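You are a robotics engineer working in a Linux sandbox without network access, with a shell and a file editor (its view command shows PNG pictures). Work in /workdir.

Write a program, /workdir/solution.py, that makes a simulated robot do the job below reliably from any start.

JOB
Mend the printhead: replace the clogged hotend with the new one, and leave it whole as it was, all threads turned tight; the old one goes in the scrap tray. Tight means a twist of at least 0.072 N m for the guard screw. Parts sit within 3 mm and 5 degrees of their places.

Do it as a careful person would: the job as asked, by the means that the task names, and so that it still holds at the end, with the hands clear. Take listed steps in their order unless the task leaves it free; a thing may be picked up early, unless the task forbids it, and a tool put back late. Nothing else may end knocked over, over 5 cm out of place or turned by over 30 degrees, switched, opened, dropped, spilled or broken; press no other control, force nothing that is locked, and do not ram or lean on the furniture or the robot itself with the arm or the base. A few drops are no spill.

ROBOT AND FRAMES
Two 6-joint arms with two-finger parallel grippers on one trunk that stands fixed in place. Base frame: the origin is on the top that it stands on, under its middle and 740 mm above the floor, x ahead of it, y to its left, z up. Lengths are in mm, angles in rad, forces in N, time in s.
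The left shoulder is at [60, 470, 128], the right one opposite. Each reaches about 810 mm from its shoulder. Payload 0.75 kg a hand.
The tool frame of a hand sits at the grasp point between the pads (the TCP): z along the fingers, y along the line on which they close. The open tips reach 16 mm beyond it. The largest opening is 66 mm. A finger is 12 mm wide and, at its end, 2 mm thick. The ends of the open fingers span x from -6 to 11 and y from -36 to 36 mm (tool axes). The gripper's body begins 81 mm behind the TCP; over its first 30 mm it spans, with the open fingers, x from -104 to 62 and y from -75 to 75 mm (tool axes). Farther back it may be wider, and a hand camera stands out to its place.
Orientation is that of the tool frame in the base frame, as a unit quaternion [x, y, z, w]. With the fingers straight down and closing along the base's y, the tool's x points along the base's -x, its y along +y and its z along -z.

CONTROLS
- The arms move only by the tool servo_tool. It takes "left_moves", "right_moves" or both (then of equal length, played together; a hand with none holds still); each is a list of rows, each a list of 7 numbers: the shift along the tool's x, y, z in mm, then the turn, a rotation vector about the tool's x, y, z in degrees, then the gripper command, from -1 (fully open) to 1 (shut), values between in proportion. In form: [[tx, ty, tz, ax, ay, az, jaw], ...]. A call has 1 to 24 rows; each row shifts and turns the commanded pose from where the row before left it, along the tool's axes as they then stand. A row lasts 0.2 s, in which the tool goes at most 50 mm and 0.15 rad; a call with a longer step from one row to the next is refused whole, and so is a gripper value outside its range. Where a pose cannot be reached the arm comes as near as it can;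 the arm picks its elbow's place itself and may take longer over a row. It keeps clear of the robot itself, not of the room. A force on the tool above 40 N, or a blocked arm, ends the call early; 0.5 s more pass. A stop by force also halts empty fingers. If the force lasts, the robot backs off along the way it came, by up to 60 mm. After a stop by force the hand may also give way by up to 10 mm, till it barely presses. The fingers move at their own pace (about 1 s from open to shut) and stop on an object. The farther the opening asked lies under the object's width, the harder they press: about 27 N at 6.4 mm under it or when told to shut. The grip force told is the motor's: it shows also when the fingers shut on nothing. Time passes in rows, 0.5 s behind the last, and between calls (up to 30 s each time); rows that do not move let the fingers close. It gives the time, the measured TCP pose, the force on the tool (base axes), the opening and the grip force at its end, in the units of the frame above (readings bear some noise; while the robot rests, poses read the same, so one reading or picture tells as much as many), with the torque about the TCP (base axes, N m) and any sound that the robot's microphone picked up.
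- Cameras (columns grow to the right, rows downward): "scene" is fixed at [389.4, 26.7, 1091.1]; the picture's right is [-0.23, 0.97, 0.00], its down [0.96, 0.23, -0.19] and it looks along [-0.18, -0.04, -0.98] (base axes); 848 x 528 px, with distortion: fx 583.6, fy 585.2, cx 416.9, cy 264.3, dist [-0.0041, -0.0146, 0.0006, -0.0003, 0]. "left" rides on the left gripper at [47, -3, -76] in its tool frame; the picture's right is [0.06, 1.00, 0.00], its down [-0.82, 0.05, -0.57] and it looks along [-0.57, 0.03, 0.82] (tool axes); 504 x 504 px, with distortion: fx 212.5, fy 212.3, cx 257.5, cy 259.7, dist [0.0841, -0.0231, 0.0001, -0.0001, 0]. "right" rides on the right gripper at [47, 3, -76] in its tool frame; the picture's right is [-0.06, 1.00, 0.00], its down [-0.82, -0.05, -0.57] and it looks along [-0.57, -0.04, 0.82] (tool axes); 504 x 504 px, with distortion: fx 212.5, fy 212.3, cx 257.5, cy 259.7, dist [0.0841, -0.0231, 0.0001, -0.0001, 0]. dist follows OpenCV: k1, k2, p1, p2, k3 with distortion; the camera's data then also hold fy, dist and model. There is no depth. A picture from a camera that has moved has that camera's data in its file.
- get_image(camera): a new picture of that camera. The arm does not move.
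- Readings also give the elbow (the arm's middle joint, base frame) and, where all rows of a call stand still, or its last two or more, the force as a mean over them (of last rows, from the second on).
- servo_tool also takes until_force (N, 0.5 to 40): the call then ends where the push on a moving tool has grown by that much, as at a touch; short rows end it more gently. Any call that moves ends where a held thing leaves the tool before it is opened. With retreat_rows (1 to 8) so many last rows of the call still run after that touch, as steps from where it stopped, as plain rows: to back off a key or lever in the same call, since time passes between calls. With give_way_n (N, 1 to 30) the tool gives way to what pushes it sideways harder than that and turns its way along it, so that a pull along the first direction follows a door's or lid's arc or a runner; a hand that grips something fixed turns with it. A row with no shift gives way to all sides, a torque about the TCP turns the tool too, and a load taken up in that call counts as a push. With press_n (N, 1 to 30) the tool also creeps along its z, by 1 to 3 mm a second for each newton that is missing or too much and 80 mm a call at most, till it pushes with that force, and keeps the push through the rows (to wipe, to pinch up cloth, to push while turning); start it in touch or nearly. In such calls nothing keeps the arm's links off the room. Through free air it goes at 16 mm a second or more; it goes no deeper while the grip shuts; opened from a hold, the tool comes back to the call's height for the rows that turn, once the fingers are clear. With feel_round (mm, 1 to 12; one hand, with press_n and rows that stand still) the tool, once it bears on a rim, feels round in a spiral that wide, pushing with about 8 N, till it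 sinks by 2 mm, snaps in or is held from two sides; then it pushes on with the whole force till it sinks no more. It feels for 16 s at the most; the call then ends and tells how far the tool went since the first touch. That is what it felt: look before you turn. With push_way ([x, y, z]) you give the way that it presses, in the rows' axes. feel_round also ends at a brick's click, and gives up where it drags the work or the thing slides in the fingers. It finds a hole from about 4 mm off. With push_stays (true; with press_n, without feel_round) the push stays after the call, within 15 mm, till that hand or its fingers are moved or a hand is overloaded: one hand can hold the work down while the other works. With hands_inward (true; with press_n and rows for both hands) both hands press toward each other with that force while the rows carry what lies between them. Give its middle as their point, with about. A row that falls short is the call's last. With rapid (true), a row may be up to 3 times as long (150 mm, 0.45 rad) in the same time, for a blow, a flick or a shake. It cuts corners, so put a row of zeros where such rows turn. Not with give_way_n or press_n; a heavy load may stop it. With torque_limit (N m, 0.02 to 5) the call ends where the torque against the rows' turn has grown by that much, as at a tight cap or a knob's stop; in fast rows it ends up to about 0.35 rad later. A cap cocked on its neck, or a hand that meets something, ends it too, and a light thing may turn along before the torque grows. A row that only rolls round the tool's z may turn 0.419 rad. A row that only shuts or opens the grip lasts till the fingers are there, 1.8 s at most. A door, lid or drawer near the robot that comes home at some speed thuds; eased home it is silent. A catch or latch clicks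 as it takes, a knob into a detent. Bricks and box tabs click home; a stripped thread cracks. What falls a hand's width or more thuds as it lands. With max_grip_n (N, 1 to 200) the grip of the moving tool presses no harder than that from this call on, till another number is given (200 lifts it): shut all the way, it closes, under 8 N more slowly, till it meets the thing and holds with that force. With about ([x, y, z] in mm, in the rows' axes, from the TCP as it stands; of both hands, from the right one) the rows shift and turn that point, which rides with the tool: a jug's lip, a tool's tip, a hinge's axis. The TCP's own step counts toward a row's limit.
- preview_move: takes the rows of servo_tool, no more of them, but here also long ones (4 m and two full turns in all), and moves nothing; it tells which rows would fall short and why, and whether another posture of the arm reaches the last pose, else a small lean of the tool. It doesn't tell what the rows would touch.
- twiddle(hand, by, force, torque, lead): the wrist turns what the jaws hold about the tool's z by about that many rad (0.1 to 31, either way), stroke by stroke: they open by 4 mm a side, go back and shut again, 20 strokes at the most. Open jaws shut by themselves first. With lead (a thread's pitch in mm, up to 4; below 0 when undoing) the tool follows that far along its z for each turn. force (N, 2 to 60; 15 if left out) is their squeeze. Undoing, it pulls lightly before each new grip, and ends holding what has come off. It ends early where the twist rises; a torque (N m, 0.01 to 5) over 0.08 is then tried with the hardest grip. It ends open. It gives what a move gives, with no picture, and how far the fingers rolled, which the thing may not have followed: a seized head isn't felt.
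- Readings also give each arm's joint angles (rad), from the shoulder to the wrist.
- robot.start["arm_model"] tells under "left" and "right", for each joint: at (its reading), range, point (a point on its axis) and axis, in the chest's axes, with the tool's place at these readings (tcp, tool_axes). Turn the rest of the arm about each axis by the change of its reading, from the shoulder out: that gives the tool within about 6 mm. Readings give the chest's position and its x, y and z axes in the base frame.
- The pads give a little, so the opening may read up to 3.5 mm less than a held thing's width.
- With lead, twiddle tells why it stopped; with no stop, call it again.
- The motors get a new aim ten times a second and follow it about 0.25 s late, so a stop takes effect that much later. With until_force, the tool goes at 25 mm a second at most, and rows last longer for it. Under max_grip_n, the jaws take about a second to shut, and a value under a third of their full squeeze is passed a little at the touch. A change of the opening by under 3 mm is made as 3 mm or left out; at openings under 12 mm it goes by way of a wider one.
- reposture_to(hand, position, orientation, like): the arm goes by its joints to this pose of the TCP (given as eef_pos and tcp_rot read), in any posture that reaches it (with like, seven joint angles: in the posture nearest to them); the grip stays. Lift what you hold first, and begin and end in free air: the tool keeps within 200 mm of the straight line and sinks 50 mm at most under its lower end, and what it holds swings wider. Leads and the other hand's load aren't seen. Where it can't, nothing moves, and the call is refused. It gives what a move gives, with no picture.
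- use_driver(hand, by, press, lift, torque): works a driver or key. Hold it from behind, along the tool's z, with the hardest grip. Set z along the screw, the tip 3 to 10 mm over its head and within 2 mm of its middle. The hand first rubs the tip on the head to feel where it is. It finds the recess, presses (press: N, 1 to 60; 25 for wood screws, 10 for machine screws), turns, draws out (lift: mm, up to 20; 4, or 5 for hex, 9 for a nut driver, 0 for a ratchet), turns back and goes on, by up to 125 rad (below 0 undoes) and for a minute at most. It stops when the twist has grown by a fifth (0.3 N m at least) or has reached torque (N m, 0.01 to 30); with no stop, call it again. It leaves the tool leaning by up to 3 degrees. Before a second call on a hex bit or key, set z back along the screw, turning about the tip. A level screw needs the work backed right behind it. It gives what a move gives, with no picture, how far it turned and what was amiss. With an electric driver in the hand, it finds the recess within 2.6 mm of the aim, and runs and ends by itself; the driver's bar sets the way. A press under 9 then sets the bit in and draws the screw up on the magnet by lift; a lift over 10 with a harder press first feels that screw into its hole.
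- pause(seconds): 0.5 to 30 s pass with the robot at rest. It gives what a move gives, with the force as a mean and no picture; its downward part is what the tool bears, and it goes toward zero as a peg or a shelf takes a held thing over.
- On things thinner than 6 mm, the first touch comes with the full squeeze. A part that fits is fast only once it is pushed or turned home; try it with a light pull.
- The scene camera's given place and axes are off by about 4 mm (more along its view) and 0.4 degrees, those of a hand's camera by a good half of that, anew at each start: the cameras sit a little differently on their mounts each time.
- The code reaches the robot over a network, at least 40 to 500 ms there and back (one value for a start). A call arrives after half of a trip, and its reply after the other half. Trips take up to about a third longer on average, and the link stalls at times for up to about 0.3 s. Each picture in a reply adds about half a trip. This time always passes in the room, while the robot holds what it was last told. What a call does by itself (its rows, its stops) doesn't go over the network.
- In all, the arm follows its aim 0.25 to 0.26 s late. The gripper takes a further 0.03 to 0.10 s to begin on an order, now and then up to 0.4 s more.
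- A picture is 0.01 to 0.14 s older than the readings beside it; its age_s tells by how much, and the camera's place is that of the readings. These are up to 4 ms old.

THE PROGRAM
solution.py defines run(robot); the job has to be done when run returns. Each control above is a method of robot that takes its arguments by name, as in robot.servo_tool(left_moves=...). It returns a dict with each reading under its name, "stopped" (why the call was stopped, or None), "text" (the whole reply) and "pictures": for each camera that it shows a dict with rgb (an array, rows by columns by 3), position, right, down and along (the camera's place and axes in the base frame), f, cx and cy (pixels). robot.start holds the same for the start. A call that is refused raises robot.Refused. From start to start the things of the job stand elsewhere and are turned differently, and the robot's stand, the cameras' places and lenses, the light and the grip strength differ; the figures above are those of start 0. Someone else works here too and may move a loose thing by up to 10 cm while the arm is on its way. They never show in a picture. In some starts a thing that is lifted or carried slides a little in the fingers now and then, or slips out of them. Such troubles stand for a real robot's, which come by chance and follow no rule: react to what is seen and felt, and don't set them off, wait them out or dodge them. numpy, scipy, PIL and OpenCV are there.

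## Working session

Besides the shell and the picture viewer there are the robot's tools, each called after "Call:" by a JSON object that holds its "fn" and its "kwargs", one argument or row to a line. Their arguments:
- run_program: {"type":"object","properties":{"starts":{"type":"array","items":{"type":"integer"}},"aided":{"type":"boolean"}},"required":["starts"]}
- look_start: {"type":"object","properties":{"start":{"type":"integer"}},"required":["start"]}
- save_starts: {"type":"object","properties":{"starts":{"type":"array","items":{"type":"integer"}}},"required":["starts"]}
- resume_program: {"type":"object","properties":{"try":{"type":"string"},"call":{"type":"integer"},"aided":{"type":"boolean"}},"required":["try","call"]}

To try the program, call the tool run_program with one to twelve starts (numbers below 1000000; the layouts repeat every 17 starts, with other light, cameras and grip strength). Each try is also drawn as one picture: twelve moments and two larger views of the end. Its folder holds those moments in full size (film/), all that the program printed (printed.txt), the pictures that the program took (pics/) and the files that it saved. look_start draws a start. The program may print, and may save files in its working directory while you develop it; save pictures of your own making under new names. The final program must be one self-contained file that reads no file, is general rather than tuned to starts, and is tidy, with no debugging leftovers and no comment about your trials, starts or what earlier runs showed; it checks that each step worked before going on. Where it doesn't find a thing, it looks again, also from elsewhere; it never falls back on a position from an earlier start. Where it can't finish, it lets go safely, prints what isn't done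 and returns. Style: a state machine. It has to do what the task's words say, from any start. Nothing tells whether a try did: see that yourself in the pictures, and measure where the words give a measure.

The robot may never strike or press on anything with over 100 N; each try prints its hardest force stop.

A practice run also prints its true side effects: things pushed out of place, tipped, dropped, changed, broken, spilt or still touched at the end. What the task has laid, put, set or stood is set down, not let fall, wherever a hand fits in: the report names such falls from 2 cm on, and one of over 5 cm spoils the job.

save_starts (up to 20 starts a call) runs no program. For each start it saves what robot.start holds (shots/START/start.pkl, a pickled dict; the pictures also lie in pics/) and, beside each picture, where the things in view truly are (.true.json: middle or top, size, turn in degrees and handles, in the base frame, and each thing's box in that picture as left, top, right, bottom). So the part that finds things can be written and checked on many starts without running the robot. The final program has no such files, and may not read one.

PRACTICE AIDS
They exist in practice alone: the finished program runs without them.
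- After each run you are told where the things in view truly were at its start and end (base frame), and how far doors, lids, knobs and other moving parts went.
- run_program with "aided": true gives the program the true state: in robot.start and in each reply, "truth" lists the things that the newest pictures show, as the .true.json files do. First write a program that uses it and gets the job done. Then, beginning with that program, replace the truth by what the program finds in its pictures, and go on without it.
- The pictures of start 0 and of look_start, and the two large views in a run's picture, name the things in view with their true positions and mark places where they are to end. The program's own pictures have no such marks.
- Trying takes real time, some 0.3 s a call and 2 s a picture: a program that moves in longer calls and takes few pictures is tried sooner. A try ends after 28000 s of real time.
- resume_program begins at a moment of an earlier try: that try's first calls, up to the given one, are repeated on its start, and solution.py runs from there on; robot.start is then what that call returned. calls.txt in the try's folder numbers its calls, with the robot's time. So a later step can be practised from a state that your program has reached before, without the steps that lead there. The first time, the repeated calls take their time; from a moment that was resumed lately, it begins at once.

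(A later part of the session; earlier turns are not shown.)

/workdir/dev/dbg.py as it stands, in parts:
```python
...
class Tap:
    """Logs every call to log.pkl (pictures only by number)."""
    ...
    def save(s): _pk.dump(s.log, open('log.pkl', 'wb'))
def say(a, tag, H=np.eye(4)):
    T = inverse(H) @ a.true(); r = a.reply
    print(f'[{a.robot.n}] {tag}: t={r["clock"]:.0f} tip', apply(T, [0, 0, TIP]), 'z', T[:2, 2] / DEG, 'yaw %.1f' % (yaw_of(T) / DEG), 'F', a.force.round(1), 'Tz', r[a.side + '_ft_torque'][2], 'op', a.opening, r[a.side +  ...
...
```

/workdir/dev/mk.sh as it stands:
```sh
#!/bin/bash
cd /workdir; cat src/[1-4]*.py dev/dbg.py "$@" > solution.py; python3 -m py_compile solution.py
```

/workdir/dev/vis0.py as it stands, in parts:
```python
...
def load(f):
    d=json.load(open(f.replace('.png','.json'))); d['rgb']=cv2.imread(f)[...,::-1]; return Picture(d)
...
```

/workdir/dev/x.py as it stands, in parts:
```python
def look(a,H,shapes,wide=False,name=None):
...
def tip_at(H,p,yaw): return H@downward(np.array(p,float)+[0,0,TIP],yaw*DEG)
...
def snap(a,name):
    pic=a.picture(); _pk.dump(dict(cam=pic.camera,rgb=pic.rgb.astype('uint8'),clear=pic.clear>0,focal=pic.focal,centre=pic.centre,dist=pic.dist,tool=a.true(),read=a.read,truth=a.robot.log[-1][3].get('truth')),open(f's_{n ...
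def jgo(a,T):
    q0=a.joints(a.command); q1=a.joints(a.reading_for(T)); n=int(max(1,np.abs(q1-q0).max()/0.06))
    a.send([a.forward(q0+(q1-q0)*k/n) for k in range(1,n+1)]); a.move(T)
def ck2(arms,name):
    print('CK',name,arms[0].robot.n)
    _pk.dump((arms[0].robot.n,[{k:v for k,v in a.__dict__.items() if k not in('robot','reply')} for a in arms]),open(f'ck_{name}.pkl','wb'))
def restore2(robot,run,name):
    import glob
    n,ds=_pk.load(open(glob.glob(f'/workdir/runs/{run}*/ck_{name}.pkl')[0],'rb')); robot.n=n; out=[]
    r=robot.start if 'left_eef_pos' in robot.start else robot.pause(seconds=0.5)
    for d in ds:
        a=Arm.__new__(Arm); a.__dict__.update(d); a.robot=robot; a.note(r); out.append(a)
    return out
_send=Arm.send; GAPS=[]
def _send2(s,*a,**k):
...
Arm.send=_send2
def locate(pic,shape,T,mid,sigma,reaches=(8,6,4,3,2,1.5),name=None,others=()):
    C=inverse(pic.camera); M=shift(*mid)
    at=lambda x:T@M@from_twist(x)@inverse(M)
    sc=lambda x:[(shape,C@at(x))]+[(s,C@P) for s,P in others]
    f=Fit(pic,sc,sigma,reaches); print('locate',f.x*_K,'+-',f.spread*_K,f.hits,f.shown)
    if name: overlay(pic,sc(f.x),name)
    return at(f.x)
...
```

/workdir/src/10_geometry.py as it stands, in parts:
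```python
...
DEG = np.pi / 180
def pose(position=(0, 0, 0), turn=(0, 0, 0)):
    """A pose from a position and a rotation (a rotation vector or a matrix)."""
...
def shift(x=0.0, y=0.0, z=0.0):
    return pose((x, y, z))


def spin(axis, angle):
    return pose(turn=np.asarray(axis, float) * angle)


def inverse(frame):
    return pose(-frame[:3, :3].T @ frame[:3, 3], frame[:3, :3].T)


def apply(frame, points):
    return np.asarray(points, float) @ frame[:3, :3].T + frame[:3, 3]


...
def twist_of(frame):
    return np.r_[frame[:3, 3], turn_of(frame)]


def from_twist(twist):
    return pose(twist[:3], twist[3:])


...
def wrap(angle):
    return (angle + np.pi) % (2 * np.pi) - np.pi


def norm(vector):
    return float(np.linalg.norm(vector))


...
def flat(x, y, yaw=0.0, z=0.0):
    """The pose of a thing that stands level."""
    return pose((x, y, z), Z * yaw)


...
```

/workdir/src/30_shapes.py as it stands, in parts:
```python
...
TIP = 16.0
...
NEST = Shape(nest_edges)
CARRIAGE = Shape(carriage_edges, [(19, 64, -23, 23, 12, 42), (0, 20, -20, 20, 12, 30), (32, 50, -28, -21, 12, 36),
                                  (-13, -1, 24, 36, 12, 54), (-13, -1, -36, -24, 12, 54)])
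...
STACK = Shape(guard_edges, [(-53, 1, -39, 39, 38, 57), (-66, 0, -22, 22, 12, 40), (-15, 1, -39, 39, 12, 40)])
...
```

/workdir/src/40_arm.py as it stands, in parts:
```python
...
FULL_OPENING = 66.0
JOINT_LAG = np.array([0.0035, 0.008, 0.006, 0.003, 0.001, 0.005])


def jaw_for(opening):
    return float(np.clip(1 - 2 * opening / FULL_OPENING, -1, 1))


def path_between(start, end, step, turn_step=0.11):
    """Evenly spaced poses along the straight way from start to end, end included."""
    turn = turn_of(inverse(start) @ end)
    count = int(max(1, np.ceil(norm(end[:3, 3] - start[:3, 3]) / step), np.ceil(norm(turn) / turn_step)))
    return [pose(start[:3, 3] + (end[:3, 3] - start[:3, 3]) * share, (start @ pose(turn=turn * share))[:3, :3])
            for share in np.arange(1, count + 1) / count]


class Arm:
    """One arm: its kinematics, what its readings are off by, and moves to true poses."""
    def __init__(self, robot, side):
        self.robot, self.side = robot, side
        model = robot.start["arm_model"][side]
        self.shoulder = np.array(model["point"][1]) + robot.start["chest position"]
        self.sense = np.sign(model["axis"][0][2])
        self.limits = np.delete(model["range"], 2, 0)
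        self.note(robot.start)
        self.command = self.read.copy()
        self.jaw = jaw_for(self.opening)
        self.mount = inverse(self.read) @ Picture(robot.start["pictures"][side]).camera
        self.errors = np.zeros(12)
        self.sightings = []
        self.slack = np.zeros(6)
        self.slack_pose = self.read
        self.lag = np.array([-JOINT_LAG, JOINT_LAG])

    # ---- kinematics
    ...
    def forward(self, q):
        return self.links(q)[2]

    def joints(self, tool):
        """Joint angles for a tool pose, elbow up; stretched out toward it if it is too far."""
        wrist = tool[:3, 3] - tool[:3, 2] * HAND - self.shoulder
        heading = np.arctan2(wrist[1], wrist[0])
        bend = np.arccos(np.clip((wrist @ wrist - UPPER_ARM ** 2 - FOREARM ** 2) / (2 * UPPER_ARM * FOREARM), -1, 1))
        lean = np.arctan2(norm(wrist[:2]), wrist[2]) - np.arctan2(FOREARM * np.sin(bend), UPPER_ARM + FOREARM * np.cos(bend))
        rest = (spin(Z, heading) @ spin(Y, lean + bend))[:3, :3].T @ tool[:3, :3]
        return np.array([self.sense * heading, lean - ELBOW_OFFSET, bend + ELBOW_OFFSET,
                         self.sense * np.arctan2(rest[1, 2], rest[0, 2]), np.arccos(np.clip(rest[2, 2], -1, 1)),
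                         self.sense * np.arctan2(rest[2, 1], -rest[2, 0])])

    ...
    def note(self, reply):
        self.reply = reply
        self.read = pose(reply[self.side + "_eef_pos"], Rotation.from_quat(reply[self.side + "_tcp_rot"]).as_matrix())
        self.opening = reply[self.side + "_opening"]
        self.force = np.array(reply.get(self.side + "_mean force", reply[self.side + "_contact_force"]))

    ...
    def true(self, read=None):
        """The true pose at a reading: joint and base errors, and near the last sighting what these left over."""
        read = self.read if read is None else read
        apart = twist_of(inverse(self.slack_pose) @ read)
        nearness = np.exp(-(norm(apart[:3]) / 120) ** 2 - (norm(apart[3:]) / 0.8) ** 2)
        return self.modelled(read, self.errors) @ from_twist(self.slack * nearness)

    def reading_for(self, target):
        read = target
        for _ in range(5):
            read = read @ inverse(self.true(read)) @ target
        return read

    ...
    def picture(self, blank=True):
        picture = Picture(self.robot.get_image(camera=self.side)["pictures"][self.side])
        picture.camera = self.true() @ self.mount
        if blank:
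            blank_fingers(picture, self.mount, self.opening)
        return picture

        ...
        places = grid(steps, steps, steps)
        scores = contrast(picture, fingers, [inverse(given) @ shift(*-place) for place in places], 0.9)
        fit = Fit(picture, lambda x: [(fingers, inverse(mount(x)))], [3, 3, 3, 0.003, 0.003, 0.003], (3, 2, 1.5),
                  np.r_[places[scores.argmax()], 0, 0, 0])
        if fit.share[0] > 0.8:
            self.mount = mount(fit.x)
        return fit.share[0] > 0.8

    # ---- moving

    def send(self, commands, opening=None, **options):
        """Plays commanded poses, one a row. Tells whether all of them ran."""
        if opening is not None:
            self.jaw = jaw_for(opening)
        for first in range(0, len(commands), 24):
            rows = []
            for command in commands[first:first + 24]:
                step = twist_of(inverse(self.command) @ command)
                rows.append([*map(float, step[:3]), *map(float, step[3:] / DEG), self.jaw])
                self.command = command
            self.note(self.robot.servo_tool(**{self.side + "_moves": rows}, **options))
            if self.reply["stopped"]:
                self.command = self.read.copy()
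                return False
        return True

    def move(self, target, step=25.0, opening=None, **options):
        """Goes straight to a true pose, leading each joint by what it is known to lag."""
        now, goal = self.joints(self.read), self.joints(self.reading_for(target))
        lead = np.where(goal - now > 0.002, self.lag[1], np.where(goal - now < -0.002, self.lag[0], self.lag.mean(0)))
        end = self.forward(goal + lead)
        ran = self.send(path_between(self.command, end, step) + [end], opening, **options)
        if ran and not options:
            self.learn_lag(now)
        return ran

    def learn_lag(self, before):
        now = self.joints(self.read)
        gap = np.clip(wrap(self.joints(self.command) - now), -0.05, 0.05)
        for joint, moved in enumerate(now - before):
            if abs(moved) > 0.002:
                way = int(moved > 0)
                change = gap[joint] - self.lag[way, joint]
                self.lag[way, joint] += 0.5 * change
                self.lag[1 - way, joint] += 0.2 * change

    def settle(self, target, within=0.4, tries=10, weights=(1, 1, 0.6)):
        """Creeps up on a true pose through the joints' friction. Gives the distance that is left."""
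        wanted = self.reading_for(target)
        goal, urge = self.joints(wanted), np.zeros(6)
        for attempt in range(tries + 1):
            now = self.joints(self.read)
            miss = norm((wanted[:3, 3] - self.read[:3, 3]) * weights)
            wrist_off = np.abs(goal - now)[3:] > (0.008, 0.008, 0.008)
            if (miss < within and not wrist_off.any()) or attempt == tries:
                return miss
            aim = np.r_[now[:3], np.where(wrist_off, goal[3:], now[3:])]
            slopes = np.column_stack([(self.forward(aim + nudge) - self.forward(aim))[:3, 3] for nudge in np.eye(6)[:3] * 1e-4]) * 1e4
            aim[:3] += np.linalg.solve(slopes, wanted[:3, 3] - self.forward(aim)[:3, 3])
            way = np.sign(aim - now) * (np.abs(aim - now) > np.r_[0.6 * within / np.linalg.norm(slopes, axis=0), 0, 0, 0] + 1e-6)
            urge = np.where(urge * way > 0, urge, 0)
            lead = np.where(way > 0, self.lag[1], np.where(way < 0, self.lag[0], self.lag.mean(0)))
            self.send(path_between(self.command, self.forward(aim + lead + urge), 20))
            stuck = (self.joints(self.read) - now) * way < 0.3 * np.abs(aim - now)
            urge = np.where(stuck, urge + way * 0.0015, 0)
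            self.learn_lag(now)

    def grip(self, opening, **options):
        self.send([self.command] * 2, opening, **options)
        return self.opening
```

```bash
cd /workdir && python3 - <<'E'
s=open('src/40_arm.py').read()
s=s.replace('''JOINT_LAG = np.array([0.0035, 0.008, 0.006, 0.003, 0.001, 0.005])
''','''JOINT_PLAY = np.array([0.004, 0.0105, 0.008, 0.003, 0.0025, 0.006])
JOINT_STIFFNESS = np.array([240.0, 240.0, 240.0, 75.0, 75.0, 15.0]) * 1000
''')
s=s.replace('''        self.lag = np.array([-JOINT_LAG, JOINT_LAG])
''','''        self.lag = np.c_[np.zeros(6), JOINT_PLAY]
        self.lag_doubt = np.tile(np.diag([0.004, 0.002]) ** 2, (6, 1, 1))
''')
s=s[:s.index('    # ---- moving')]+'''    # ---- moving
    # A joint trails its command by a sag and, with the way that it last turned, by its play: both are learnt.

    def send(self, commands, opening=None, **options):
        """Plays commanded poses, a row each or more where they lie far apart. Tells whether all rows ran."""
        if opening is not None:
            self.jaw = jaw_for(opening)
        commands = [part for start, end in zip([self.command] + commands, commands) for part in path_between(start, end, 48, 0.14)]
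        for first in range(0, len(commands), 24):
            rows = []
            for command in commands[first:first + 24]:
                step = twist_of(inverse(self.command) @ command)
                rows.append([*map(float, step[:3]), *map(float, step[3:] / DEG), self.jaw])
                self.command = command
            self.note(self.robot.servo_tool(**{self.side + "_moves": rows}, **options))
            if self.reply["stopped"]:
                self.command = self.read.copy()
                self.lag_doubt[:, 0, 0] += 0.004 ** 2
                return False
        return True

    def aim(self, q, way, force=(0, 0, 0)):
        """The command that brings the joints to q, turning the given ways, and pushes with a force there."""
        return self.forward(q + self.lag[:, 0] + way * self.lag[:, 1] + self.slopes(q).T @ force / JOINT_STIFFNESS)

    def follow(self, path, opening=None, touch=False, **options):
        """Leads the joints through a list of angles. With touch, things may be in the way, and nothing is learnt."""
        start = at = self.joints(self.read)
        way, commands = np.zeros(6), []
        for q in path:
            turning = np.abs(q - at) > 0.0012
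            way, at = np.where(turning, np.sign(q - at), way), np.where(turning, q, at)
            commands.append(self.aim(at, way))
        ran = self.send(commands, opening, **options)
        if ran and not touch:
            self.learn_lag(way * (np.abs(self.joints(self.read) - start) > 0.002))
        return ran

    def move(self, target, step=25.0, **options):
        """Goes straight to a true pose, by so many mm a row."""
        return self.follow([self.joints(tool) for tool in path_between(self.read, self.reading_for(target), step)], **options)

    def learn_lag(self, way):
        gap = wrap(self.joints(self.command) - self.joints(self.read))
        for joint, (lag, doubt) in enumerate(zip(self.lag, self.lag_doubt)):
            shares = np.array([1, way[joint]])
            miss = gap[joint] - lag @ shares
            if not way[joint]:
                miss = np.sign(miss) * max(0, abs(miss) - lag[1] - 0.002)
            if miss:
                doubt += np.diag([0.0006 ** 2 + (abs(miss) > 0.006) * miss ** 2, 0.0002 ** 2])
                gain = doubt @ shares / (shares @ doubt @ shares + 0.0016 ** 2)
                lag += gain * miss
                doubt -= np.outer(gain, shares @ doubt)
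        self.lag[:, 1] = np.clip(self.lag[:, 1], 0.5 * JOINT_PLAY, 1.8 * JOINT_PLAY)

    def settle(self, target, within=0.4, tries=10, weights=(1, 1, 0.6), point=(0, 0, 0)):
        """Creeps through the joints' friction till a point of the tool is where a true pose has it. Gives what is left."""
        wanted = self.reading_for(target)
        goal, urge = self.joints(wanted), np.zeros(6)
        for attempt in range(tries + 1):
            now = self.joints(self.read)
            miss = norm((apply(wanted, point) - apply(self.read, point)) * weights)
            wrist_off = np.abs(goal - now)[3:] > 0.009
            if (miss < within and not wrist_off.any()) or attempt == tries:
                return miss
            aim = np.r_[now[:3], np.where(wrist_off, goal[3:], now[3:])]
            slopes = self.slopes(aim, point)[:, :3]
            aim[:3] += np.linalg.solve(slopes, apply(wanted, point) - apply(self.forward(aim), point))
            way = np.sign(aim - now) * (np.abs(aim - now) > np.r_[0.6 * within / np.linalg.norm(slopes, axis=0), 0, 0, 0] + 1e-6)
            urge = np.where(urge * way > 0, urge, 0)
            self.send([self.aim(aim + urge, way)])
            moved = (self.joints(self.read) - now) * way
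            urge = np.where(moved < 0.3 * np.abs(aim - now), urge + way * 0.0012, 0)
            self.learn_lag(way * (moved > 0.0025))

    def grip(self, opening, **options):
        self.send([self.command] * 2, opening, **options)
        return self.opening
'''
s=s.replace('''    def joints(self, tool):''','''    def slopes(self, q, point=(0, 0, 0)):
        """How a point of the tool moves with each joint."""
        return np.column_stack([apply(self.forward(q + nudge) - self.forward(q), point) for nudge in np.eye(6) * 1e-4]) * 1e4

    def joints(self, tool):''')
open('src/40_arm.py','w').write(s)
s=open('dev/x.py').read()
s=s.replace("a.note(r); out.append(a)","a.note(r); out.append(a)\n        if a.lag.shape==(2,6): a.lag=np.c_[a.lag.mean(0),JOINT_PLAY]; a.lag_doubt=np.tile(np.diag([0.004,0.002])**2,(6,1,1))")
s=s[:s.index('_send=Arm.send')]+s[s.index('def locate'):]
s=s.replace("a.send([a.forward(q0+(q1-q0)*k/n) for k in range(1,n+1)]); a.move(T)","a.follow([q0+(q1-q0)*k/n for k in range(1,n+1)])").replace("q0=a.joints(a.command); q1=a.joints(a.reading_for(T))","q0=a.joints(a.read); q1=a.joints(a.reading_for(T))")
s+='''
def tr(a,*N): print('     ',[(t['name'][-5:],t['centre'],t['yaw'],t['tilt']) for t in a.reply['truth'] if any(n in t['name'] for n in N)])
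'''
open('dev/x.py','w').write(s)
E
cat > dev/e26.py <<'E'
def run(robot):
    robot=Tap(robot); H=flat(188,70); S=[NEST,CARRIAGE,STACK]
    try:
        a,b=restore2(robot,'020','free'); a.picture()
        T=tip_at(H,(-26,0,64),90)@shift(-3.8,0,0); jgo(a,T); look(a,H,S); n=robot.n; print(a.settle(T,.6,5),robot.n-n)
        T=tip_at(H,(-26,0,42),90)@shift(-3.8,0,0); a.move(T,6); say(a,'moved',H); look(a,H,S); n=robot.n;print(a.settle(T,.5,5),robot.n-n); snap(a,'pre'); say(a,'at',H)
        ck2([a,b],'pregrip')
        a.grip(0); say(a,'grip',H); snap(a,'grip'); tr(a,'carr','duct','guard'); ck2([a,b],'grip')
        G=a.true(); z=0
        for k in range(8):
            z+=1.2
            path=[shift(1.2*np.cos(t),1.2*np.sin(t),z)@G for t in np.arange(8)*np.pi/2]+[shift(0,0,z)@G]
            a.follow([a.joints(a.reading_for(p)) for p in path],touch=True); say(a,'wig%.1f'%z,H); tr(a,'carr','duct')
        print(a.lag.T*1e3)
    finally: robot.save()
E
dev/mk.sh dev/x.py dev/e26.py
```

```text
(no output)
```

Call:
{"fn": "resume_program", "kwargs": {
  "try": "020_start2",
  "call": 289,
  "aided": true
}}

```text
start 2: the program ran to its end; ended at 372 s after 23 calls; force stops 0; side effects: ph duct is still touched; ph guard is still touched; ph drivers power is still touched; picture: runs/038_start2/film.png
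truly, at the start (base frame, mm): new hotend middle [41.0, -123.0, 11.0], turned -133.0 degrees; neck clamp middle [181.0, 70.0, 35.0], turned -90.0 degrees; fan duct middle [162.0, 70.0, 29.0], turned -90.0 degrees; small fan middle [159.0, 70.0, 49.0], turned -90.0 degrees; fan guard middle [162.0, 70.0, 53.0], turned -90.0 degrees; guard screw middle [181.0, 40.0, 54.0], turned -90.0 degrees; clogged hotend middle [156.0, 70.0, 23.0], turned -90.0 degrees; scrap tray top [68.0, -275.0, 4.0], turned -90.0 degrees; electric cross screwdriver middle [247.0, -191.0, 159.0], turned -111.0 degrees; cross screwdriver middle [276.0, -113.0, 101.0], turned -111.0 degrees; way bar (green end pushed in: it drives in; red: o middle [252.0, -193.0, 108.0], slid to -5.0 (shut -5.0, open 5.0); leaflet middle [482.0, 96.0, 133.0], turned -84.0 degrees; tool block middle [261.0, -151.0, 35.0], turned -111.0 degrees; printhead carriage middle [188.0, 70.0, 30.0], turned -90.0 degrees; scrap tray middle [68.0, -275.0, 13.0], turned -90.0 degrees
truly, at the end (base frame, mm): new hotend middle [41.0, -123.0, 11.0], turned -133.0 degrees; neck clamp middle [181.0, 70.0, 35.0], turned -90.0 degrees; fan duct middle [162.0, 70.0, 38.0], turned -90.0 degrees; small fan middle [158.0, 70.0, 58.0], turned -90.0 degrees; fan guard middle [162.0, 69.0, 63.0], turned -89.0 degrees; guard screw middle [181.0, 100.0, 63.0], turned 148.0 degrees; guard screw middle [181.0, 40.0, 63.0], turned 92.0 degrees; clogged hotend middle [156.0, 70.0, 23.0], turned -90.0 degrees; scrap tray top [68.0, -275.0, 4.0], turned -90.0 degrees; electric cross screwdriver middle [199.0, -192.0, 283.0], turned -114.0 degrees; way bar (green end pushed in: it drives in; red: o middle [202.0, -198.0, 232.0], slid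 to -5.0 (shut -5.0, open 5.0); printhead carriage middle [188.0, 70.0, 30.0], turned -90.0 degrees; electric cross screwdriver shaft middle [196.0, -199.0, 179.0], turned to 17276.7 degrees (shut 0.0, open 360.0); cross screwdriver middle [275.0, -114.0, 101.0], turned -111.0 degrees; screw block middle [48.0, 240.0, 7.0], turned -90.0 degrees; tool block middle [260.0, -154.0, 35.0], turned -111.0 degrees
truly, parts that move: way bar (green end pushed in: it drives in; red: o slides from -5 (shut) to 5 (open) mm: -5 at the start, -5 to -5 on the way, -5 at the end; electric cross screwdriver shaft turns from 0 (shut) to 360 (open) degrees: 17276.7 at the start, 17276.7 to 17276.7 on the way, 17276.7 at the end
1] +- [0.11 0.1  0.15 0.08 0.09 0.05] [73 14 47] [89 14 58]
0.35916154367932607 3
[296] moved: t=348 tip [-25.8   -4.57  41.96] z [ 0.16 -0.1 ] yaw 89.9 F [ 0. -1.  3.] Tz 0.03 op 66.0 0.1  
[297] look [ 0.06 -0.21  0.15  0.02  0.07 -0.06] +- [0.07 0.08 0.14 0.08 0.08 0.05] [65  8 37] [84  9 55]
0.3372711819779563 4
[302] at: t=351 tip [-26.12  -3.87  41.63] z [0.05 0.37] yaw 90.0 F [  1.8 -10.1  -1.3] Tz -0.01 op 66.0 0.1  
CK pregrip 302
[303] grip: t=353 tip [-26.82  -3.02  42.02] z [0.05 0.21] yaw 90.1 F [ 1.6 -5.5 -0.5] Tz 0.02 op 51.0 32.6  
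      [(' duct', [162.0, 70.0, 29.0], -90.0, 0), ('guard', [162.0, 70.0, 54.0], -90.0, 0), ('screw', [181.0, 100.0, 58.0], 148.0, 0), ('screw', [181.0, 40.0, 58.0], 91.0, 0), ('riage', [188.0, 70.0, 30.0], -90.0, 0)]
CK grip 304
[305] wig1.2: t=355 tip [-26.71  -3.02  42.92] z [0.05 0.21] yaw 90.1 F [  2.1 -10.4  -1.4] Tz 0.03 op 51.0 33.4  
      [(' duct', [162.0, 70.0, 30.0], -90.0, 0), ('riage', [188.0, 70.0, 30.0], -90.0, 0)]
[306] wig2.4: t=358 tip [-26.98  -3.24  43.82] z [0.14 0.13] yaw 90.1 F [ 1.8 -9.9 -2.8] Tz 0.12 op 51.0 32.7  
      [(' duct', [162.0, 70.0, 31.0], -90.0, 0), ('riage', [188.0, 70.0, 30.0], -90.0, 0)]
[307] wig3.6: t=360 tip [-26.74  -3.45  45.53] z [-0.11  0.37] yaw 90.1 F [  1.4 -10.8  -2.2] Tz 0.16 op 51.0 33.2  
      [(' duct', [162.0, 70.0, 33.0], -90.0, 0), ('riage', [188.0, 70.0, 30.0], -90.0, 0)]
[308] wig4.8: t=363 tip [-26.69  -3.3   46.43] z [0.06 0.21] yaw 90.0 F [ 1.9 -9.8 -1.8] Tz 0.12 op 51.0 32.3  
      [(' duct', [161.0, 70.0, 34.0], -90.0, 0), ('riage', [188.0, 70.0, 30.0], -90.0, 0)]
[309] wig6.0: t=365 tip [-26.82  -3.02  46.72] z [-0.02  0.13] yaw 90.0 F [  2.1 -10.2  -1.9] Tz 0.04 op 51.0 32.8  
      [(' duct', [161.0, 70.0, 34.0], -90.0, 0), ('riage', [188.0, 70.0, 30.0], -90.0, 0)]
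[310] wig7.2: t=367 tip [-26.86  -2.65  48.74] z [0.06 0.37] yaw 90.0 F [ 1.9 -9.2 -4.4] Tz -0.01 op 51.0 33.0  
      [(' duct', [161.0, 71.0, 36.0], -90.0, 0), ('riage', [188.0, 70.0, 30.0], -90.0, 0)]
[311] wig8.4: t=370 tip [-27.17  -3.34  49.72] z [0.06 0.05] yaw 90.0 F [ 2.7 -9.9 -2.8] Tz 0.06 op 51.0 32.8  
      [(' duct', [161.0, 70.0, 37.0], -90.0, 0), ('riage', [188.0, 70.0, 30.0], -90.0, 0)]
[312] wig9.6: t=372 tip [-26.63  -3.47  50.34] z [0.15 0.29] yaw 90.2 F [ 1.1 -9.7 -3.5] Tz 0.08 op 51.0 32.8  
      [(' duct', [162.0, 70.0, 38.0], -90.0, 0), ('riage', [188.0, 70.0, 30.0], -90.0, 0)]
[[ 0.76 -2.89 -9.88  9.24  7.19 -0.38]
 [ 4.   11.43  6.65  3.66  1.25  6.5 ]]
```

```bash
cd /workdir
cat > dev/e27.py <<'E'
def run(robot):
    robot=Tap(robot); H=flat(188,70); S=[NEST,CARRIAGE,STACK]
    def F(path,**k): a.follow([a.joints(a.reading_for(p)) for p in path],touch=True,**k)
    def t2(tag): print(tag,apply(inverse(H)@a.true(),[0,0,TIP]).round(1),a.force.round(0),end=''); tr(a,'carr','duct')
    try:
        a,b=restore2(robot,'038','pregrip'); a.picture()
        T0=tip_at(H,(-26.6,0,42),90)@shift(-3.8,0,0)
        for k,E in enumerate((from_twist([0,1.3,0,0,0,0]),from_twist([1,-1.3,0,0,0,.012]),from_twist([0,0,0,.02,.015,-.01]))):
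            T=T0@shift(0,0,TIP)@E@shift(0,0,-TIP); a.settle(T,.5,4); a.grip(0); t2('grip%d'%k); G=a.true()
            for part in range(2):
                F([shift(1.2*np.cos(n*np.pi/2),1.2*np.sin(n*np.pi/2),(part*24+n)*.2)@G for n in range(24)]); t2(' up')
            F([shift(0,0,9.6)@G]); t2(' up')
            a.grip(60); t2(' released'); a.move(T0,3,touch=True)
        tr(a,'carr','duct','guard','fan')
    finally: robot.save()
E
dev/mk.sh dev/x.py dev/e27.py
```

```text
(no output)
```

Call:
{"fn": "resume_program", "kwargs": {
  "try": "038_start2",
  "call": 302,
  "aided": true
}}

```text
start 2: the program ran to its end; ended at 405 s after 26 calls; force stops 0; side effects: ph drivers power is still touched; picture: runs/039_start2/film.png
truly, at the start (base frame, mm): new hotend middle [41.0, -123.0, 11.0], turned -133.0 degrees; neck clamp middle [181.0, 70.0, 35.0], turned -90.0 degrees; fan duct middle [162.0, 70.0, 29.0], turned -90.0 degrees; small fan middle [159.0, 70.0, 49.0], turned -90.0 degrees; fan guard middle [162.0, 70.0, 53.0], turned -90.0 degrees; guard screw middle [181.0, 40.0, 54.0], turned -90.0 degrees; clogged hotend middle [156.0, 70.0, 23.0], turned -90.0 degrees; scrap tray top [68.0, -275.0, 4.0], turned -90.0 degrees; electric cross screwdriver middle [247.0, -191.0, 159.0], turned -111.0 degrees; cross screwdriver middle [276.0, -113.0, 101.0], turned -111.0 degrees; way bar (green end pushed in: it drives in; red: o middle [252.0, -193.0, 108.0], slid to -5.0 (shut -5.0, open 5.0); leaflet middle [482.0, 96.0, 133.0], turned -84.0 degrees; tool block middle [261.0, -151.0, 35.0], turned -111.0 degrees; printhead carriage middle [188.0, 70.0, 30.0], turned -90.0 degrees; scrap tray middle [68.0, -275.0, 13.0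], turned -90.0 degrees
truly, at the end (base frame, mm): new hotend middle [41.0, -123.0, 11.0], turned -133.0 degrees; neck clamp middle [181.0, 71.0, 35.0], turned -90.0 degrees; fan duct middle [162.0, 71.0, 29.0], turned -90.0 degrees; small fan middle [159.0, 71.0, 49.0], turned -91.0 degrees; fan guard middle [162.0, 71.0, 54.0], turned -91.0 degrees; guard screw middle [181.0, 100.0, 58.0], turned 151.0 degrees; guard screw middle [181.0, 41.0, 58.0], turned 91.0 degrees; clogged hotend middle [156.0, 70.0, 23.0], turned -90.0 degrees; scrap tray top [68.0, -275.0, 4.0], turned -90.0 degrees; electric cross screwdriver middle [199.0, -192.0, 283.0], turned -114.0 degrees; way bar (green end pushed in: it drives in; red: o middle [202.0, -197.0, 232.0], slid to -5.0 (shut -5.0, open 5.0); printhead carriage middle [188.0, 70.0, 30.0], turned -90.0 degrees; electric cross screwdriver shaft middle [196.0, -199.0, 179.0], turned to 17276.7 degrees (shut 0.0, open 360.0); cross screwdriver middle [275.0, -114.0, 101.0], turned -111.0 degrees; screw block middle [48.0, 240.0, 7.0], turned -90.0 degrees; tool block middle [260.0, -154.0, 35.0], turned -111.0 degrees
truly, parts that move: way bar (green end pushed in: it drives in; red: o slides from -5 (shut) to 5 (open) mm: -5 at the start, -5 to -5 on the way, -5 at the end; electric cross screwdriver shaft turns from 0 (shut) to 360 (open) degrees: 17276.7 at the start, 17276.7 to 17276.7 on the way, 17276.7 at the end
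grip0 [-25.9  -3.1  42.4] [ 2. -7. -1.]      [(' duct', [162.0, 70.0, 29.0], -90.0, 0), ('riage', [188.0, 70.0, 30.0], -90.0, 0)]
 up [-26.5  -2.3  42.7] [-2.  8.  0.]      [(' duct', [162.0, 71.0, 29.0], -90.0, 1), ('riage', [188.0, 70.0, 30.0], -90.0, 0)]
 up [-26.1  -2.2  44.6] [-1.  4. -8.]      [(' duct', [162.0, 71.0, 31.0], -90.0, 0), ('riage', [188.0, 70.0, 31.0], -90.0, 1)]
 up [-26.   -2.2  46. ] [  3.  -9. -12.]      [(' duct', [162.0, 71.0, 32.0], -90.0, 1), ('riage', [188.0, 70.0, 32.0], -90.0, 2)]
 released [-26.   -2.3  52.9] [ 1. -2. -7.]      [(' duct', [161.0, 70.0, 29.0], -90.0, 0), ('riage', [188.0, 70.0, 30.0], -90.0, 0)]
grip1 [-26.9  -1.9  43.1] [ 3. -7. -1.]      [(' duct', [161.0, 71.0, 29.0], -91.0, 0), ('riage', [188.0, 70.0, 30.0], -90.0, 0)]
 up [-26.8  -1.8  43.4] [-2.  6.  0.]      [(' duct', [161.0, 71.0, 30.0], -91.0, 1), ('riage', [188.0, 70.0, 30.0], -90.0, 0)]
 up [-26.8  -1.1  45.6] [-3.  6. -9.]      [(' duct', [161.0, 71.0, 32.0], -91.0, 1), ('riage', [188.0, 71.0, 32.0], -90.0, 1)]
 up [-26.8  -1.3  46.4] [  4. -10. -11.]      [(' duct', [161.0, 71.0, 33.0], -91.0, 1), ('riage', [188.0, 71.0, 33.0], -90.0, 1)]
 released [-26.9  -2.2  54.4] [ 2. -6. -6.]      [(' duct', [162.0, 70.0, 29.0], -91.0, 0), ('riage', [188.0, 70.0, 30.0], -90.0, 0)]
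grip2 [-26.7  -3.7  41.8] [ 0. -2.  3.]      [(' duct', [162.0, 70.0, 29.0], -91.0, 0), ('riage', [188.0, 70.0, 30.0], -90.0, 0)]
 up [-26.8  -2.6  43.4] [-2. 10. -3.]      [(' duct', [162.0, 71.0, 31.0], -91.0, 1), ('riage', [188.0, 71.0, 30.0], -90.0, 0)]
 up [-26.4  -3.9  50.4] [-3.  9. -1.]      [(' duct', [161.0, 71.0, 38.0], -91.0, 3), ('riage', [188.0, 70.0, 30.0], -90.0, 0)]
 up [-26.5  -3.9  51.1] [  4. -10.  -2.]      [(' duct', [162.0, 71.0, 38.0], -91.0, 2), ('riage', [188.0, 70.0, 30.0], -90.0, 0)]
 released [-26.5  -4.   51.9] [  3. -11.  -2.]      [(' duct', [162.0, 71.0, 29.0], -90.0, 0), ('riage', [188.0, 70.0, 30.0], -90.0, 0)]
      [(' duct', [162.0, 71.0, 29.0], -90.0, 0), ('l fan', [159.0, 71.0, 49.0], -91.0, 0), ('guard', [162.0, 71.0, 54.0], -91.0, 0), ('screw', [181.0, 100.0, 58.0], 151.0, 0), ('screw', [181.0, 41.0, 58.0], 91.0, 0), ('riage', [188.0, 70.0, 30.0], -90.0, 0)]
```

```bash
cd /workdir && tail -28 runs/039_start2/calls.txt | cut -c1-90
cat >> dev/x.py <<'E'
def replay(arms,run,upto):
    import glob
    for n,k,kw,r in _pk.load(open(glob.glob(f'/workdir/runs/{run}*/log.pkl')[0],'rb')):
        if n>upto: break
        for a in arms:
            for row in kw.get(a.side+'_moves',[]): a.command=a.command@pose(row[:3],np.array(row[3:6])*DEG); a.jaw=row[6]
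    arms[0].robot.n=upto
E
python3 - <<'E'
import pickle
for n,k,kw,r in pickle.load(open('/workdir/runs/039_start2/log.pkl','rb'))[:14]: print(n,k,len(kw.get('left_moves',[])),r.get('clock'),r.get('left_opening'))
E
```

```text
301 351.1 s servo_tool
302 351.1 s get_image
303 351.3 s get_image
304 352.1 s servo_tool
305 352.9 s servo_tool
306 353.7 s servo_tool
307 355.4 s servo_tool
308 360.8 s servo_tool
309 366.3 s servo_tool
310 367.1 s servo_tool
311 368.2 s servo_tool
312 369.6 s servo_tool
313 370.5 s servo_tool
314 372.2 s servo_tool
315 377.8 s servo_tool
316 383.2 s servo_tool
317 384.0 s servo_tool
318 385.1 s servo_tool
319 386.8 s servo_tool
320 387.5 s servo_tool
321 388.3 s servo_tool
322 389.1 s servo_tool
323 390.3 s servo_tool
324 395.7 s servo_tool
325 401.2 s servo_tool
326 402.0 s servo_tool
327 403.1 s servo_tool
328 404.5 s servo_tool
303 get_image 0 None None
304 servo_tool 1 352.1 66.0
305 servo_tool 1 352.9 66.0
306 servo_tool 1 353.7 66.0
307 servo_tool 2 355.4 51.0
308 servo_tool 24 360.8 51.0
309 servo_tool 24 366.3 51.0
310 servo_tool 1 367.1 51.0
311 servo_tool 2 368.2 59.8
312 servo_tool 4 369.6 59.8
313 servo_tool 1 370.5 59.8
314 servo_tool 2 372.2 51.0
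315 servo_tool 24 377.8 51.0
316 servo_tool 24 383.2 51.0
```

```bash
cd /workdir && cat > dev/e28.py <<'E'
def run(robot):
    robot=Tap(robot); H=flat(188,70); S=[NEST,CARRIAGE,STACK]
    def F(path,**k): a.follow([a.joints(a.reading_for(p)) for p in path],touch=True,**k)
    def get(n): return [t for t in a.reply['truth'] if n in t['name']][0]
    def t2(tag): 
        d,c=get('duct'),get('carr'); print(tag,'%.1f'%(a.true()[2,3]-G[2,3]),'d',d['centre'][2]-29,d['tilt'],'c',c['centre'][2]-30,c['tilt'],end=' | '); return c['centre'][2]<30.5 and d['centre'][2]>33
    rng=np.random.default_rng(1); M=shift(181,70,42)
    def about(T,dz): return shift(0,0,dz)@M@T@inverse(M)@G
    sg=(1,1,1,-1,-1,-1)*2+(0,0)
    W={'u':[spin(X,s*2.5*DEG) for s in sg],'yaw':[spin(Z,s*1.5*DEG) for s in sg],'v':[spin(Y,s*2*DEG) for s in sg],'circ':[shift(2*np.cos(t),2*np.sin(t),0) for t in np.arange(16)*np.pi/4]+[np.eye(4)]*2}
    try:
        a,b=restore2(robot,'038','pregrip'); a.picture()
        T0=tip_at(H,(-26.6,0,42),90)@shift(-3.8,0,0); names=list(W)
        for k in range(12):
            E=from_twist(rng.normal(size=6)*[.7,.6,.3,.005,.005,.005])
            T=T0@shift(0,0,TIP)@E@shift(0,0,-TIP); a.settle(T,.5,3); a.grip(0); G=a.true()
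            F([shift(0,0,z)@G for z in (2,4,6,8,8)])
            if not t2('lift'):
                for n in names:
                    F([about(T,8) for T in W[n]])
                    if t2(n): break
                names=names[1:]+names[:1]
            print()
            F([shift(0,0,3)@G]); a.grip(60); a.move(T0,3,touch=True)
        tr(a,'carr','duct','guard','fan')
    finally: robot.save()
E
dev/mk.sh dev/x.py dev/e28.py
```

```text
(no output)
```

Call:
{"fn": "resume_program", "kwargs": {
  "try": "038_start2",
  "call": 302,
  "aided": true
}}

```text
start 2: the program ran to its end; ended at 516 s after 103 calls; force stops 0; side effects: ph drivers power is still touched; picture: runs/040_start2/film.png
truly, at the start (base frame, mm): new hotend middle [41.0, -123.0, 11.0], turned -133.0 degrees; neck clamp middle [181.0, 70.0, 35.0], turned -90.0 degrees; fan duct middle [162.0, 70.0, 29.0], turned -90.0 degrees; small fan middle [159.0, 70.0, 49.0], turned -90.0 degrees; fan guard middle [162.0, 70.0, 53.0], turned -90.0 degrees; guard screw middle [181.0, 40.0, 54.0], turned -90.0 degrees; clogged hotend middle [156.0, 70.0, 23.0], turned -90.0 degrees; scrap tray top [68.0, -275.0, 4.0], turned -90.0 degrees; electric cross screwdriver middle [247.0, -191.0, 159.0], turned -111.0 degrees; cross screwdriver middle [276.0, -113.0, 101.0], turned -111.0 degrees; way bar (green end pushed in: it drives in; red: o middle [252.0, -193.0, 108.0], slid to -5.0 (shut -5.0, open 5.0); leaflet middle [482.0, 96.0, 133.0], turned -84.0 degrees; tool block middle [261.0, -151.0, 35.0], turned -111.0 degrees; printhead carriage middle [188.0, 70.0, 30.0], turned -90.0 degrees; scrap tray middle [68.0, -275.0, 13.0], turned -90.0 degrees
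truly, at the end (base frame, mm): new hotend middle [41.0, -123.0, 11.0], turned -133.0 degrees; neck clamp middle [181.0, 69.0, 35.0], turned -90.0 degrees; fan duct middle [162.0, 69.0, 29.0], turned -90.0 degrees; small fan middle [159.0, 69.0, 49.0], turned -90.0 degrees; fan guard middle [163.0, 68.0, 54.0], turned -90.0 degrees; guard screw middle [181.0, 99.0, 58.0], turned 131.0 degrees; guard screw middle [150.0, 145.0, 4.0], turned 30.0 degrees; clogged hotend middle [156.0, 71.0, 23.0], turned -91.0 degrees; scrap tray top [68.0, -275.0, 4.0], turned -90.0 degrees; electric cross screwdriver middle [199.0, -192.0, 283.0], turned -115.0 degrees; way bar (green end pushed in: it drives in; red: o middle [202.0, -198.0, 232.0], slid to -5.0 (shut -5.0, open 5.0); printhead carriage middle [188.0, 70.0, 30.0], turned -90.0 degrees; electric cross screwdriver shaft middle [196.0, -199.0, 179.0], turned to 17276.7 degrees (shut 0.0, open 360.0); cross screwdriver middle [275.0, -114.0, 101.0], turned -111.0 degrees; screw block middle [48.0, 240.0, 7.0], turned -90.0 degrees; tool block middle [260.0, -154.0, 35.0], turned -111.0 degrees
truly, parts that move: way bar (green end pushed in: it drives in; red: o slides from -5 (shut) to 5 (open) mm: -5 at the start, -5 to -5 on the way, -5 at the end; electric cross screwdriver shaft turns from 0 (shut) to 360 (open) degrees: 17276.7 at the start, 17276.7 to 17276.7 on the way, 17276.7 at the end
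lift 2.0 d 2.0 0 c 1.0 1 | u 3.9 d 4.0 3 c 3.0 3 | yaw 7.0 d 7.0 3 c 0.0 0 | 
lift 2.3 d 3.0 1 c 2.0 1 | yaw 8.2 d 0.0 0 c 0.0 0 | v 8.3 d 0.0 0 c 0.0 0 | circ 9.1 d 0.0 0 c 0.0 0 | u 7.5 d 0.0 0 c 0.0 0 | 
lift 6.4 d 4.0 3 c 0.0 0 | v 7.3 d 6.0 1 c 0.0 0 | 
lift 2.6 d 3.0 1 c 2.0 1 | circ 3.3 d 3.0 1 c 2.0 1 | u 7.2 d 7.0 2 c 0.0 0 | 
lift 2.2 d 2.0 0 c 2.0 1 | u 7.2 d 0.0 0 c 0.0 0 | yaw 8.2 d 0.0 0 c 0.0 0 | v 7.4 d 0.0 0 c 0.0 0 | circ 7.9 d 0.0 0 c 0.0 0 | 
lift 3.0 d 3.0 3 c 0.0 0 | yaw 6.9 d 7.0 4 c 0.0 0 | 
lift 7.0 d 7.0 0 c 0.0 0 | 
lift 1.2 d 1.0 0 c 0.0 0 | v 3.1 d 3.0 1 c 2.0 1 | circ 2.3 d 2.0 1 c 1.0 1 | u 7.6 d 7.0 2 c 0.0 0 | 
lift 6.5 d 7.0 0 c 0.0 0 | 
lift 2.2 d 2.0 0 c 1.0 0 | circ 4.8 d 5.0 1 c 3.0 2 | u 7.7 d 7.0 4 c 0.0 0 | 
lift 1.0 d 1.0 0 c 0.0 0 | u 7.3 d 7.0 3 c 0.0 0 | 
lift 5.0 d 5.0 0 c 0.0 0 | 
      [(' duct', [162.0, 69.0, 29.0], -90.0, 0), ('l fan', [159.0, 69.0, 49.0], -90.0, 0), ('guard', [163.0, 68.0, 54.0], -90.0, 0), ('screw', [181.0, 99.0, 58.0], 131.0, 0), ('screw', [150.0, 145.0, 4.0], 30.0, 75), ('riage', [188.0, 70.0, 30.0], -90.0, 0)]
```

```bash
cd /workdir && python3 - <<'E'
import pickle
last=None
for n,k,kw,r in pickle.load(open('/workdir/runs/040_start2/log.pkl','rb')):
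    s=[(t['centre'],t['tilt']) for t in r.get('truth',[]) if t['name'] in('guard screw','fan guard','fan duct')]
    if n<345 and len(kw.get('left_moves',[]))>1: print(n,len(kw.get('left_moves',[])),r.get('left_opening'),s,r.get('sound',''),r['stopped'] or '')
    if any(c[2]<20 for c,t in s): print('LOST',n); break
E
```

```text
304 2 51.0 [([162.0, 70.0, 29.0], 0), ([162.0, 70.0, 54.0], 0), ([181.0, 100.0, 58.0], 0), ([181.0, 40.0, 58.0], 0)]  
305 5 51.0 [([162.0, 71.0, 31.0], 0), ([162.0, 70.0, 56.0], 0), ([181.0, 100.0, 60.0], 1), ([182.0, 40.0, 60.0], 1)]  
306 14 51.0 [([162.0, 72.0, 33.0], 3), ([162.0, 72.0, 58.0], 3), ([182.0, 102.0, 60.0], 3), ([182.0, 43.0, 63.0], 3)]  
307 14 51.0 [([162.0, 69.0, 36.0], 3), ([162.0, 70.0, 61.0], 3), ([181.0, 100.0, 59.0], 3), ([180.0, 39.0, 62.0], 3)]  
309 2 59.8 [([162.0, 69.0, 29.0], 0), ([162.0, 69.0, 54.0], 0), ([181.0, 100.0, 58.0], 0), ([181.0, 40.0, 58.0], 0)]  
314 2 51.0 [([162.0, 70.0, 29.0], 0), ([162.0, 70.0, 54.0], 0), ([181.0, 100.0, 58.0], 0), ([181.0, 40.0, 58.0], 0)]  
315 5 51.0 [([162.0, 71.0, 32.0], 1), ([162.0, 70.0, 56.0], 1), ([181.0, 100.0, 61.0], 1), ([181.0, 40.0, 60.0], 1)]  
316 14 49.7 [([163.0, 70.0, 29.0], 0), ([162.0, 69.0, 62.0], 1), ([182.0, 99.0, 63.0], 1), ([181.0, 39.0, 63.0], 1)]  
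317 14 49.7 [([163.0, 70.0, 29.0], 0), ([161.0, 69.0, 63.0], 1), ([181.0, 99.0, 63.0], 1), ([180.0, 39.0, 63.0], 1)]  
318 18 49.7 [([163.0, 70.0, 29.0], 0), ([161.0, 69.0, 63.0], 1), ([181.0, 99.0, 64.0], 1), ([180.0, 39.0, 64.0], 1)]  
319 14 49.7 [([163.0, 70.0, 29.0], 0), ([162.0, 69.0, 62.0], 1), ([182.0, 99.0, 62.0], 1), ([181.0, 40.0, 62.0], 1)]  
321 2 59.8 [([163.0, 70.0, 29.0], 0), ([162.0, 69.0, 56.0], 5), ([181.0, 100.0, 58.0], 0), ([181.0, 40.0, 58.0], 0)]  
325 2 51.0 [([162.0, 70.0, 29.0], 0), ([162.0, 69.0, 54.0], 0), ([181.0, 100.0, 58.0], 0), ([181.0, 40.0, 58.0], 0)]  
326 5 49.9 [([161.0, 70.0, 33.0], 3), ([162.0, 69.0, 61.0], 3), ([181.0, 100.0, 62.0], 3), ([181.0, 40.0, 60.0], 1)]  
327 14 49.9 [([162.0, 70.0, 35.0], 1), ([162.0, 69.0, 62.0], 2), ([181.0, 99.0, 63.0], 2), ([181.0, 39.0, 61.0], 2)]  
329 2 59.8 [([163.0, 70.0, 29.0], 0), ([163.0, 69.0, 54.0], 0), ([181.0, 100.0, 58.0], 0), ([181.0, 39.0, 58.0], 0)]  
332 2 51.0 [([162.0, 70.0, 29.0], 0), ([162.0, 69.0, 54.0], 0), ([181.0, 100.0, 58.0], 0), ([181.0, 39.0, 58.0], 0)]  
333 5 51.0 [([161.0, 71.0, 32.0], 1), ([162.0, 70.0, 57.0], 1), ([181.0, 100.0, 61.0], 1), ([181.0, 40.0, 60.0], 1)]  
334 18 51.0 [([162.0, 71.0, 32.0], 1), ([162.0, 70.0, 57.0], 1), ([182.0, 100.0, 61.0], 1), ([182.0, 39.0, 61.0], 1)]  
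335 14 51.0 [([162.0, 69.0, 36.0], 2), ([162.0, 72.0, 66.0], 18), ([181.0, 100.0, 58.0], 0), ([180.0, 44.0, 75.0], 18)]  
337 2 59.8 [([162.0, 70.0, 29.0], 0), ([162.0, 71.0, 56.0], 4), ([181.0, 100.0, 58.0], 0), ([154.0, 147.0, 36.0], 63)]  
LOST 338
```

```bash
cd /workdir
ls runs/02[2-4]*/s_*.png runs/033*/s_*.png; cat > /tmp/v.py <<'E'
from PIL import Image
import glob
F=sorted(glob.glob('/workdir/runs/022*/s_*.png'))[:6]+['/workdir/runs/033_start2/s_%s.png'%n for n in('duct','ductput','c1')]+['/workdir/runs/034_start2/s_%s.png'%n for n in('cup','cput')]+['/workdir/runs/038_start2/s_grip.png']
print(F)
W=Image.new('RGB',(504*4,504*3))
for i,f in enumerate(F): W.paste(Image.open(f).point(lambda v:int(255*(v/255)**.75)),(504*(i%4),504*(i//4)))
W.save('/tmp/a.png')
E
python3 /tmp/v.py
```

```text
runs/024_start2/s_fanput.png
runs/024_start2/s_fanup.png
runs/024_start2/s_guardput.png
runs/024_start2/s_guardup.png
runs/024_start2/s_noguard.png
runs/024_start2/s_v0.png
runs/024_start2/s_v1.png
runs/024_start2/s_v2.png
runs/024_start2/s_v3.png
runs/033_start2/s_c0.png
runs/033_start2/s_c1.png
runs/033_start2/s_c2.png
runs/033_start2/s_duct.png
runs/033_start2/s_ductput.png
['/workdir/runs/033_start2/s_duct.png', '/workdir/runs/033_start2/s_ductput.png', '/workdir/runs/033_start2/s_c1.png', '/workdir/runs/034_start2/s_cup.png', '/workdir/runs/034_start2/s_cput.png', '/workdir/runs/038_start2/s_grip.png']
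```

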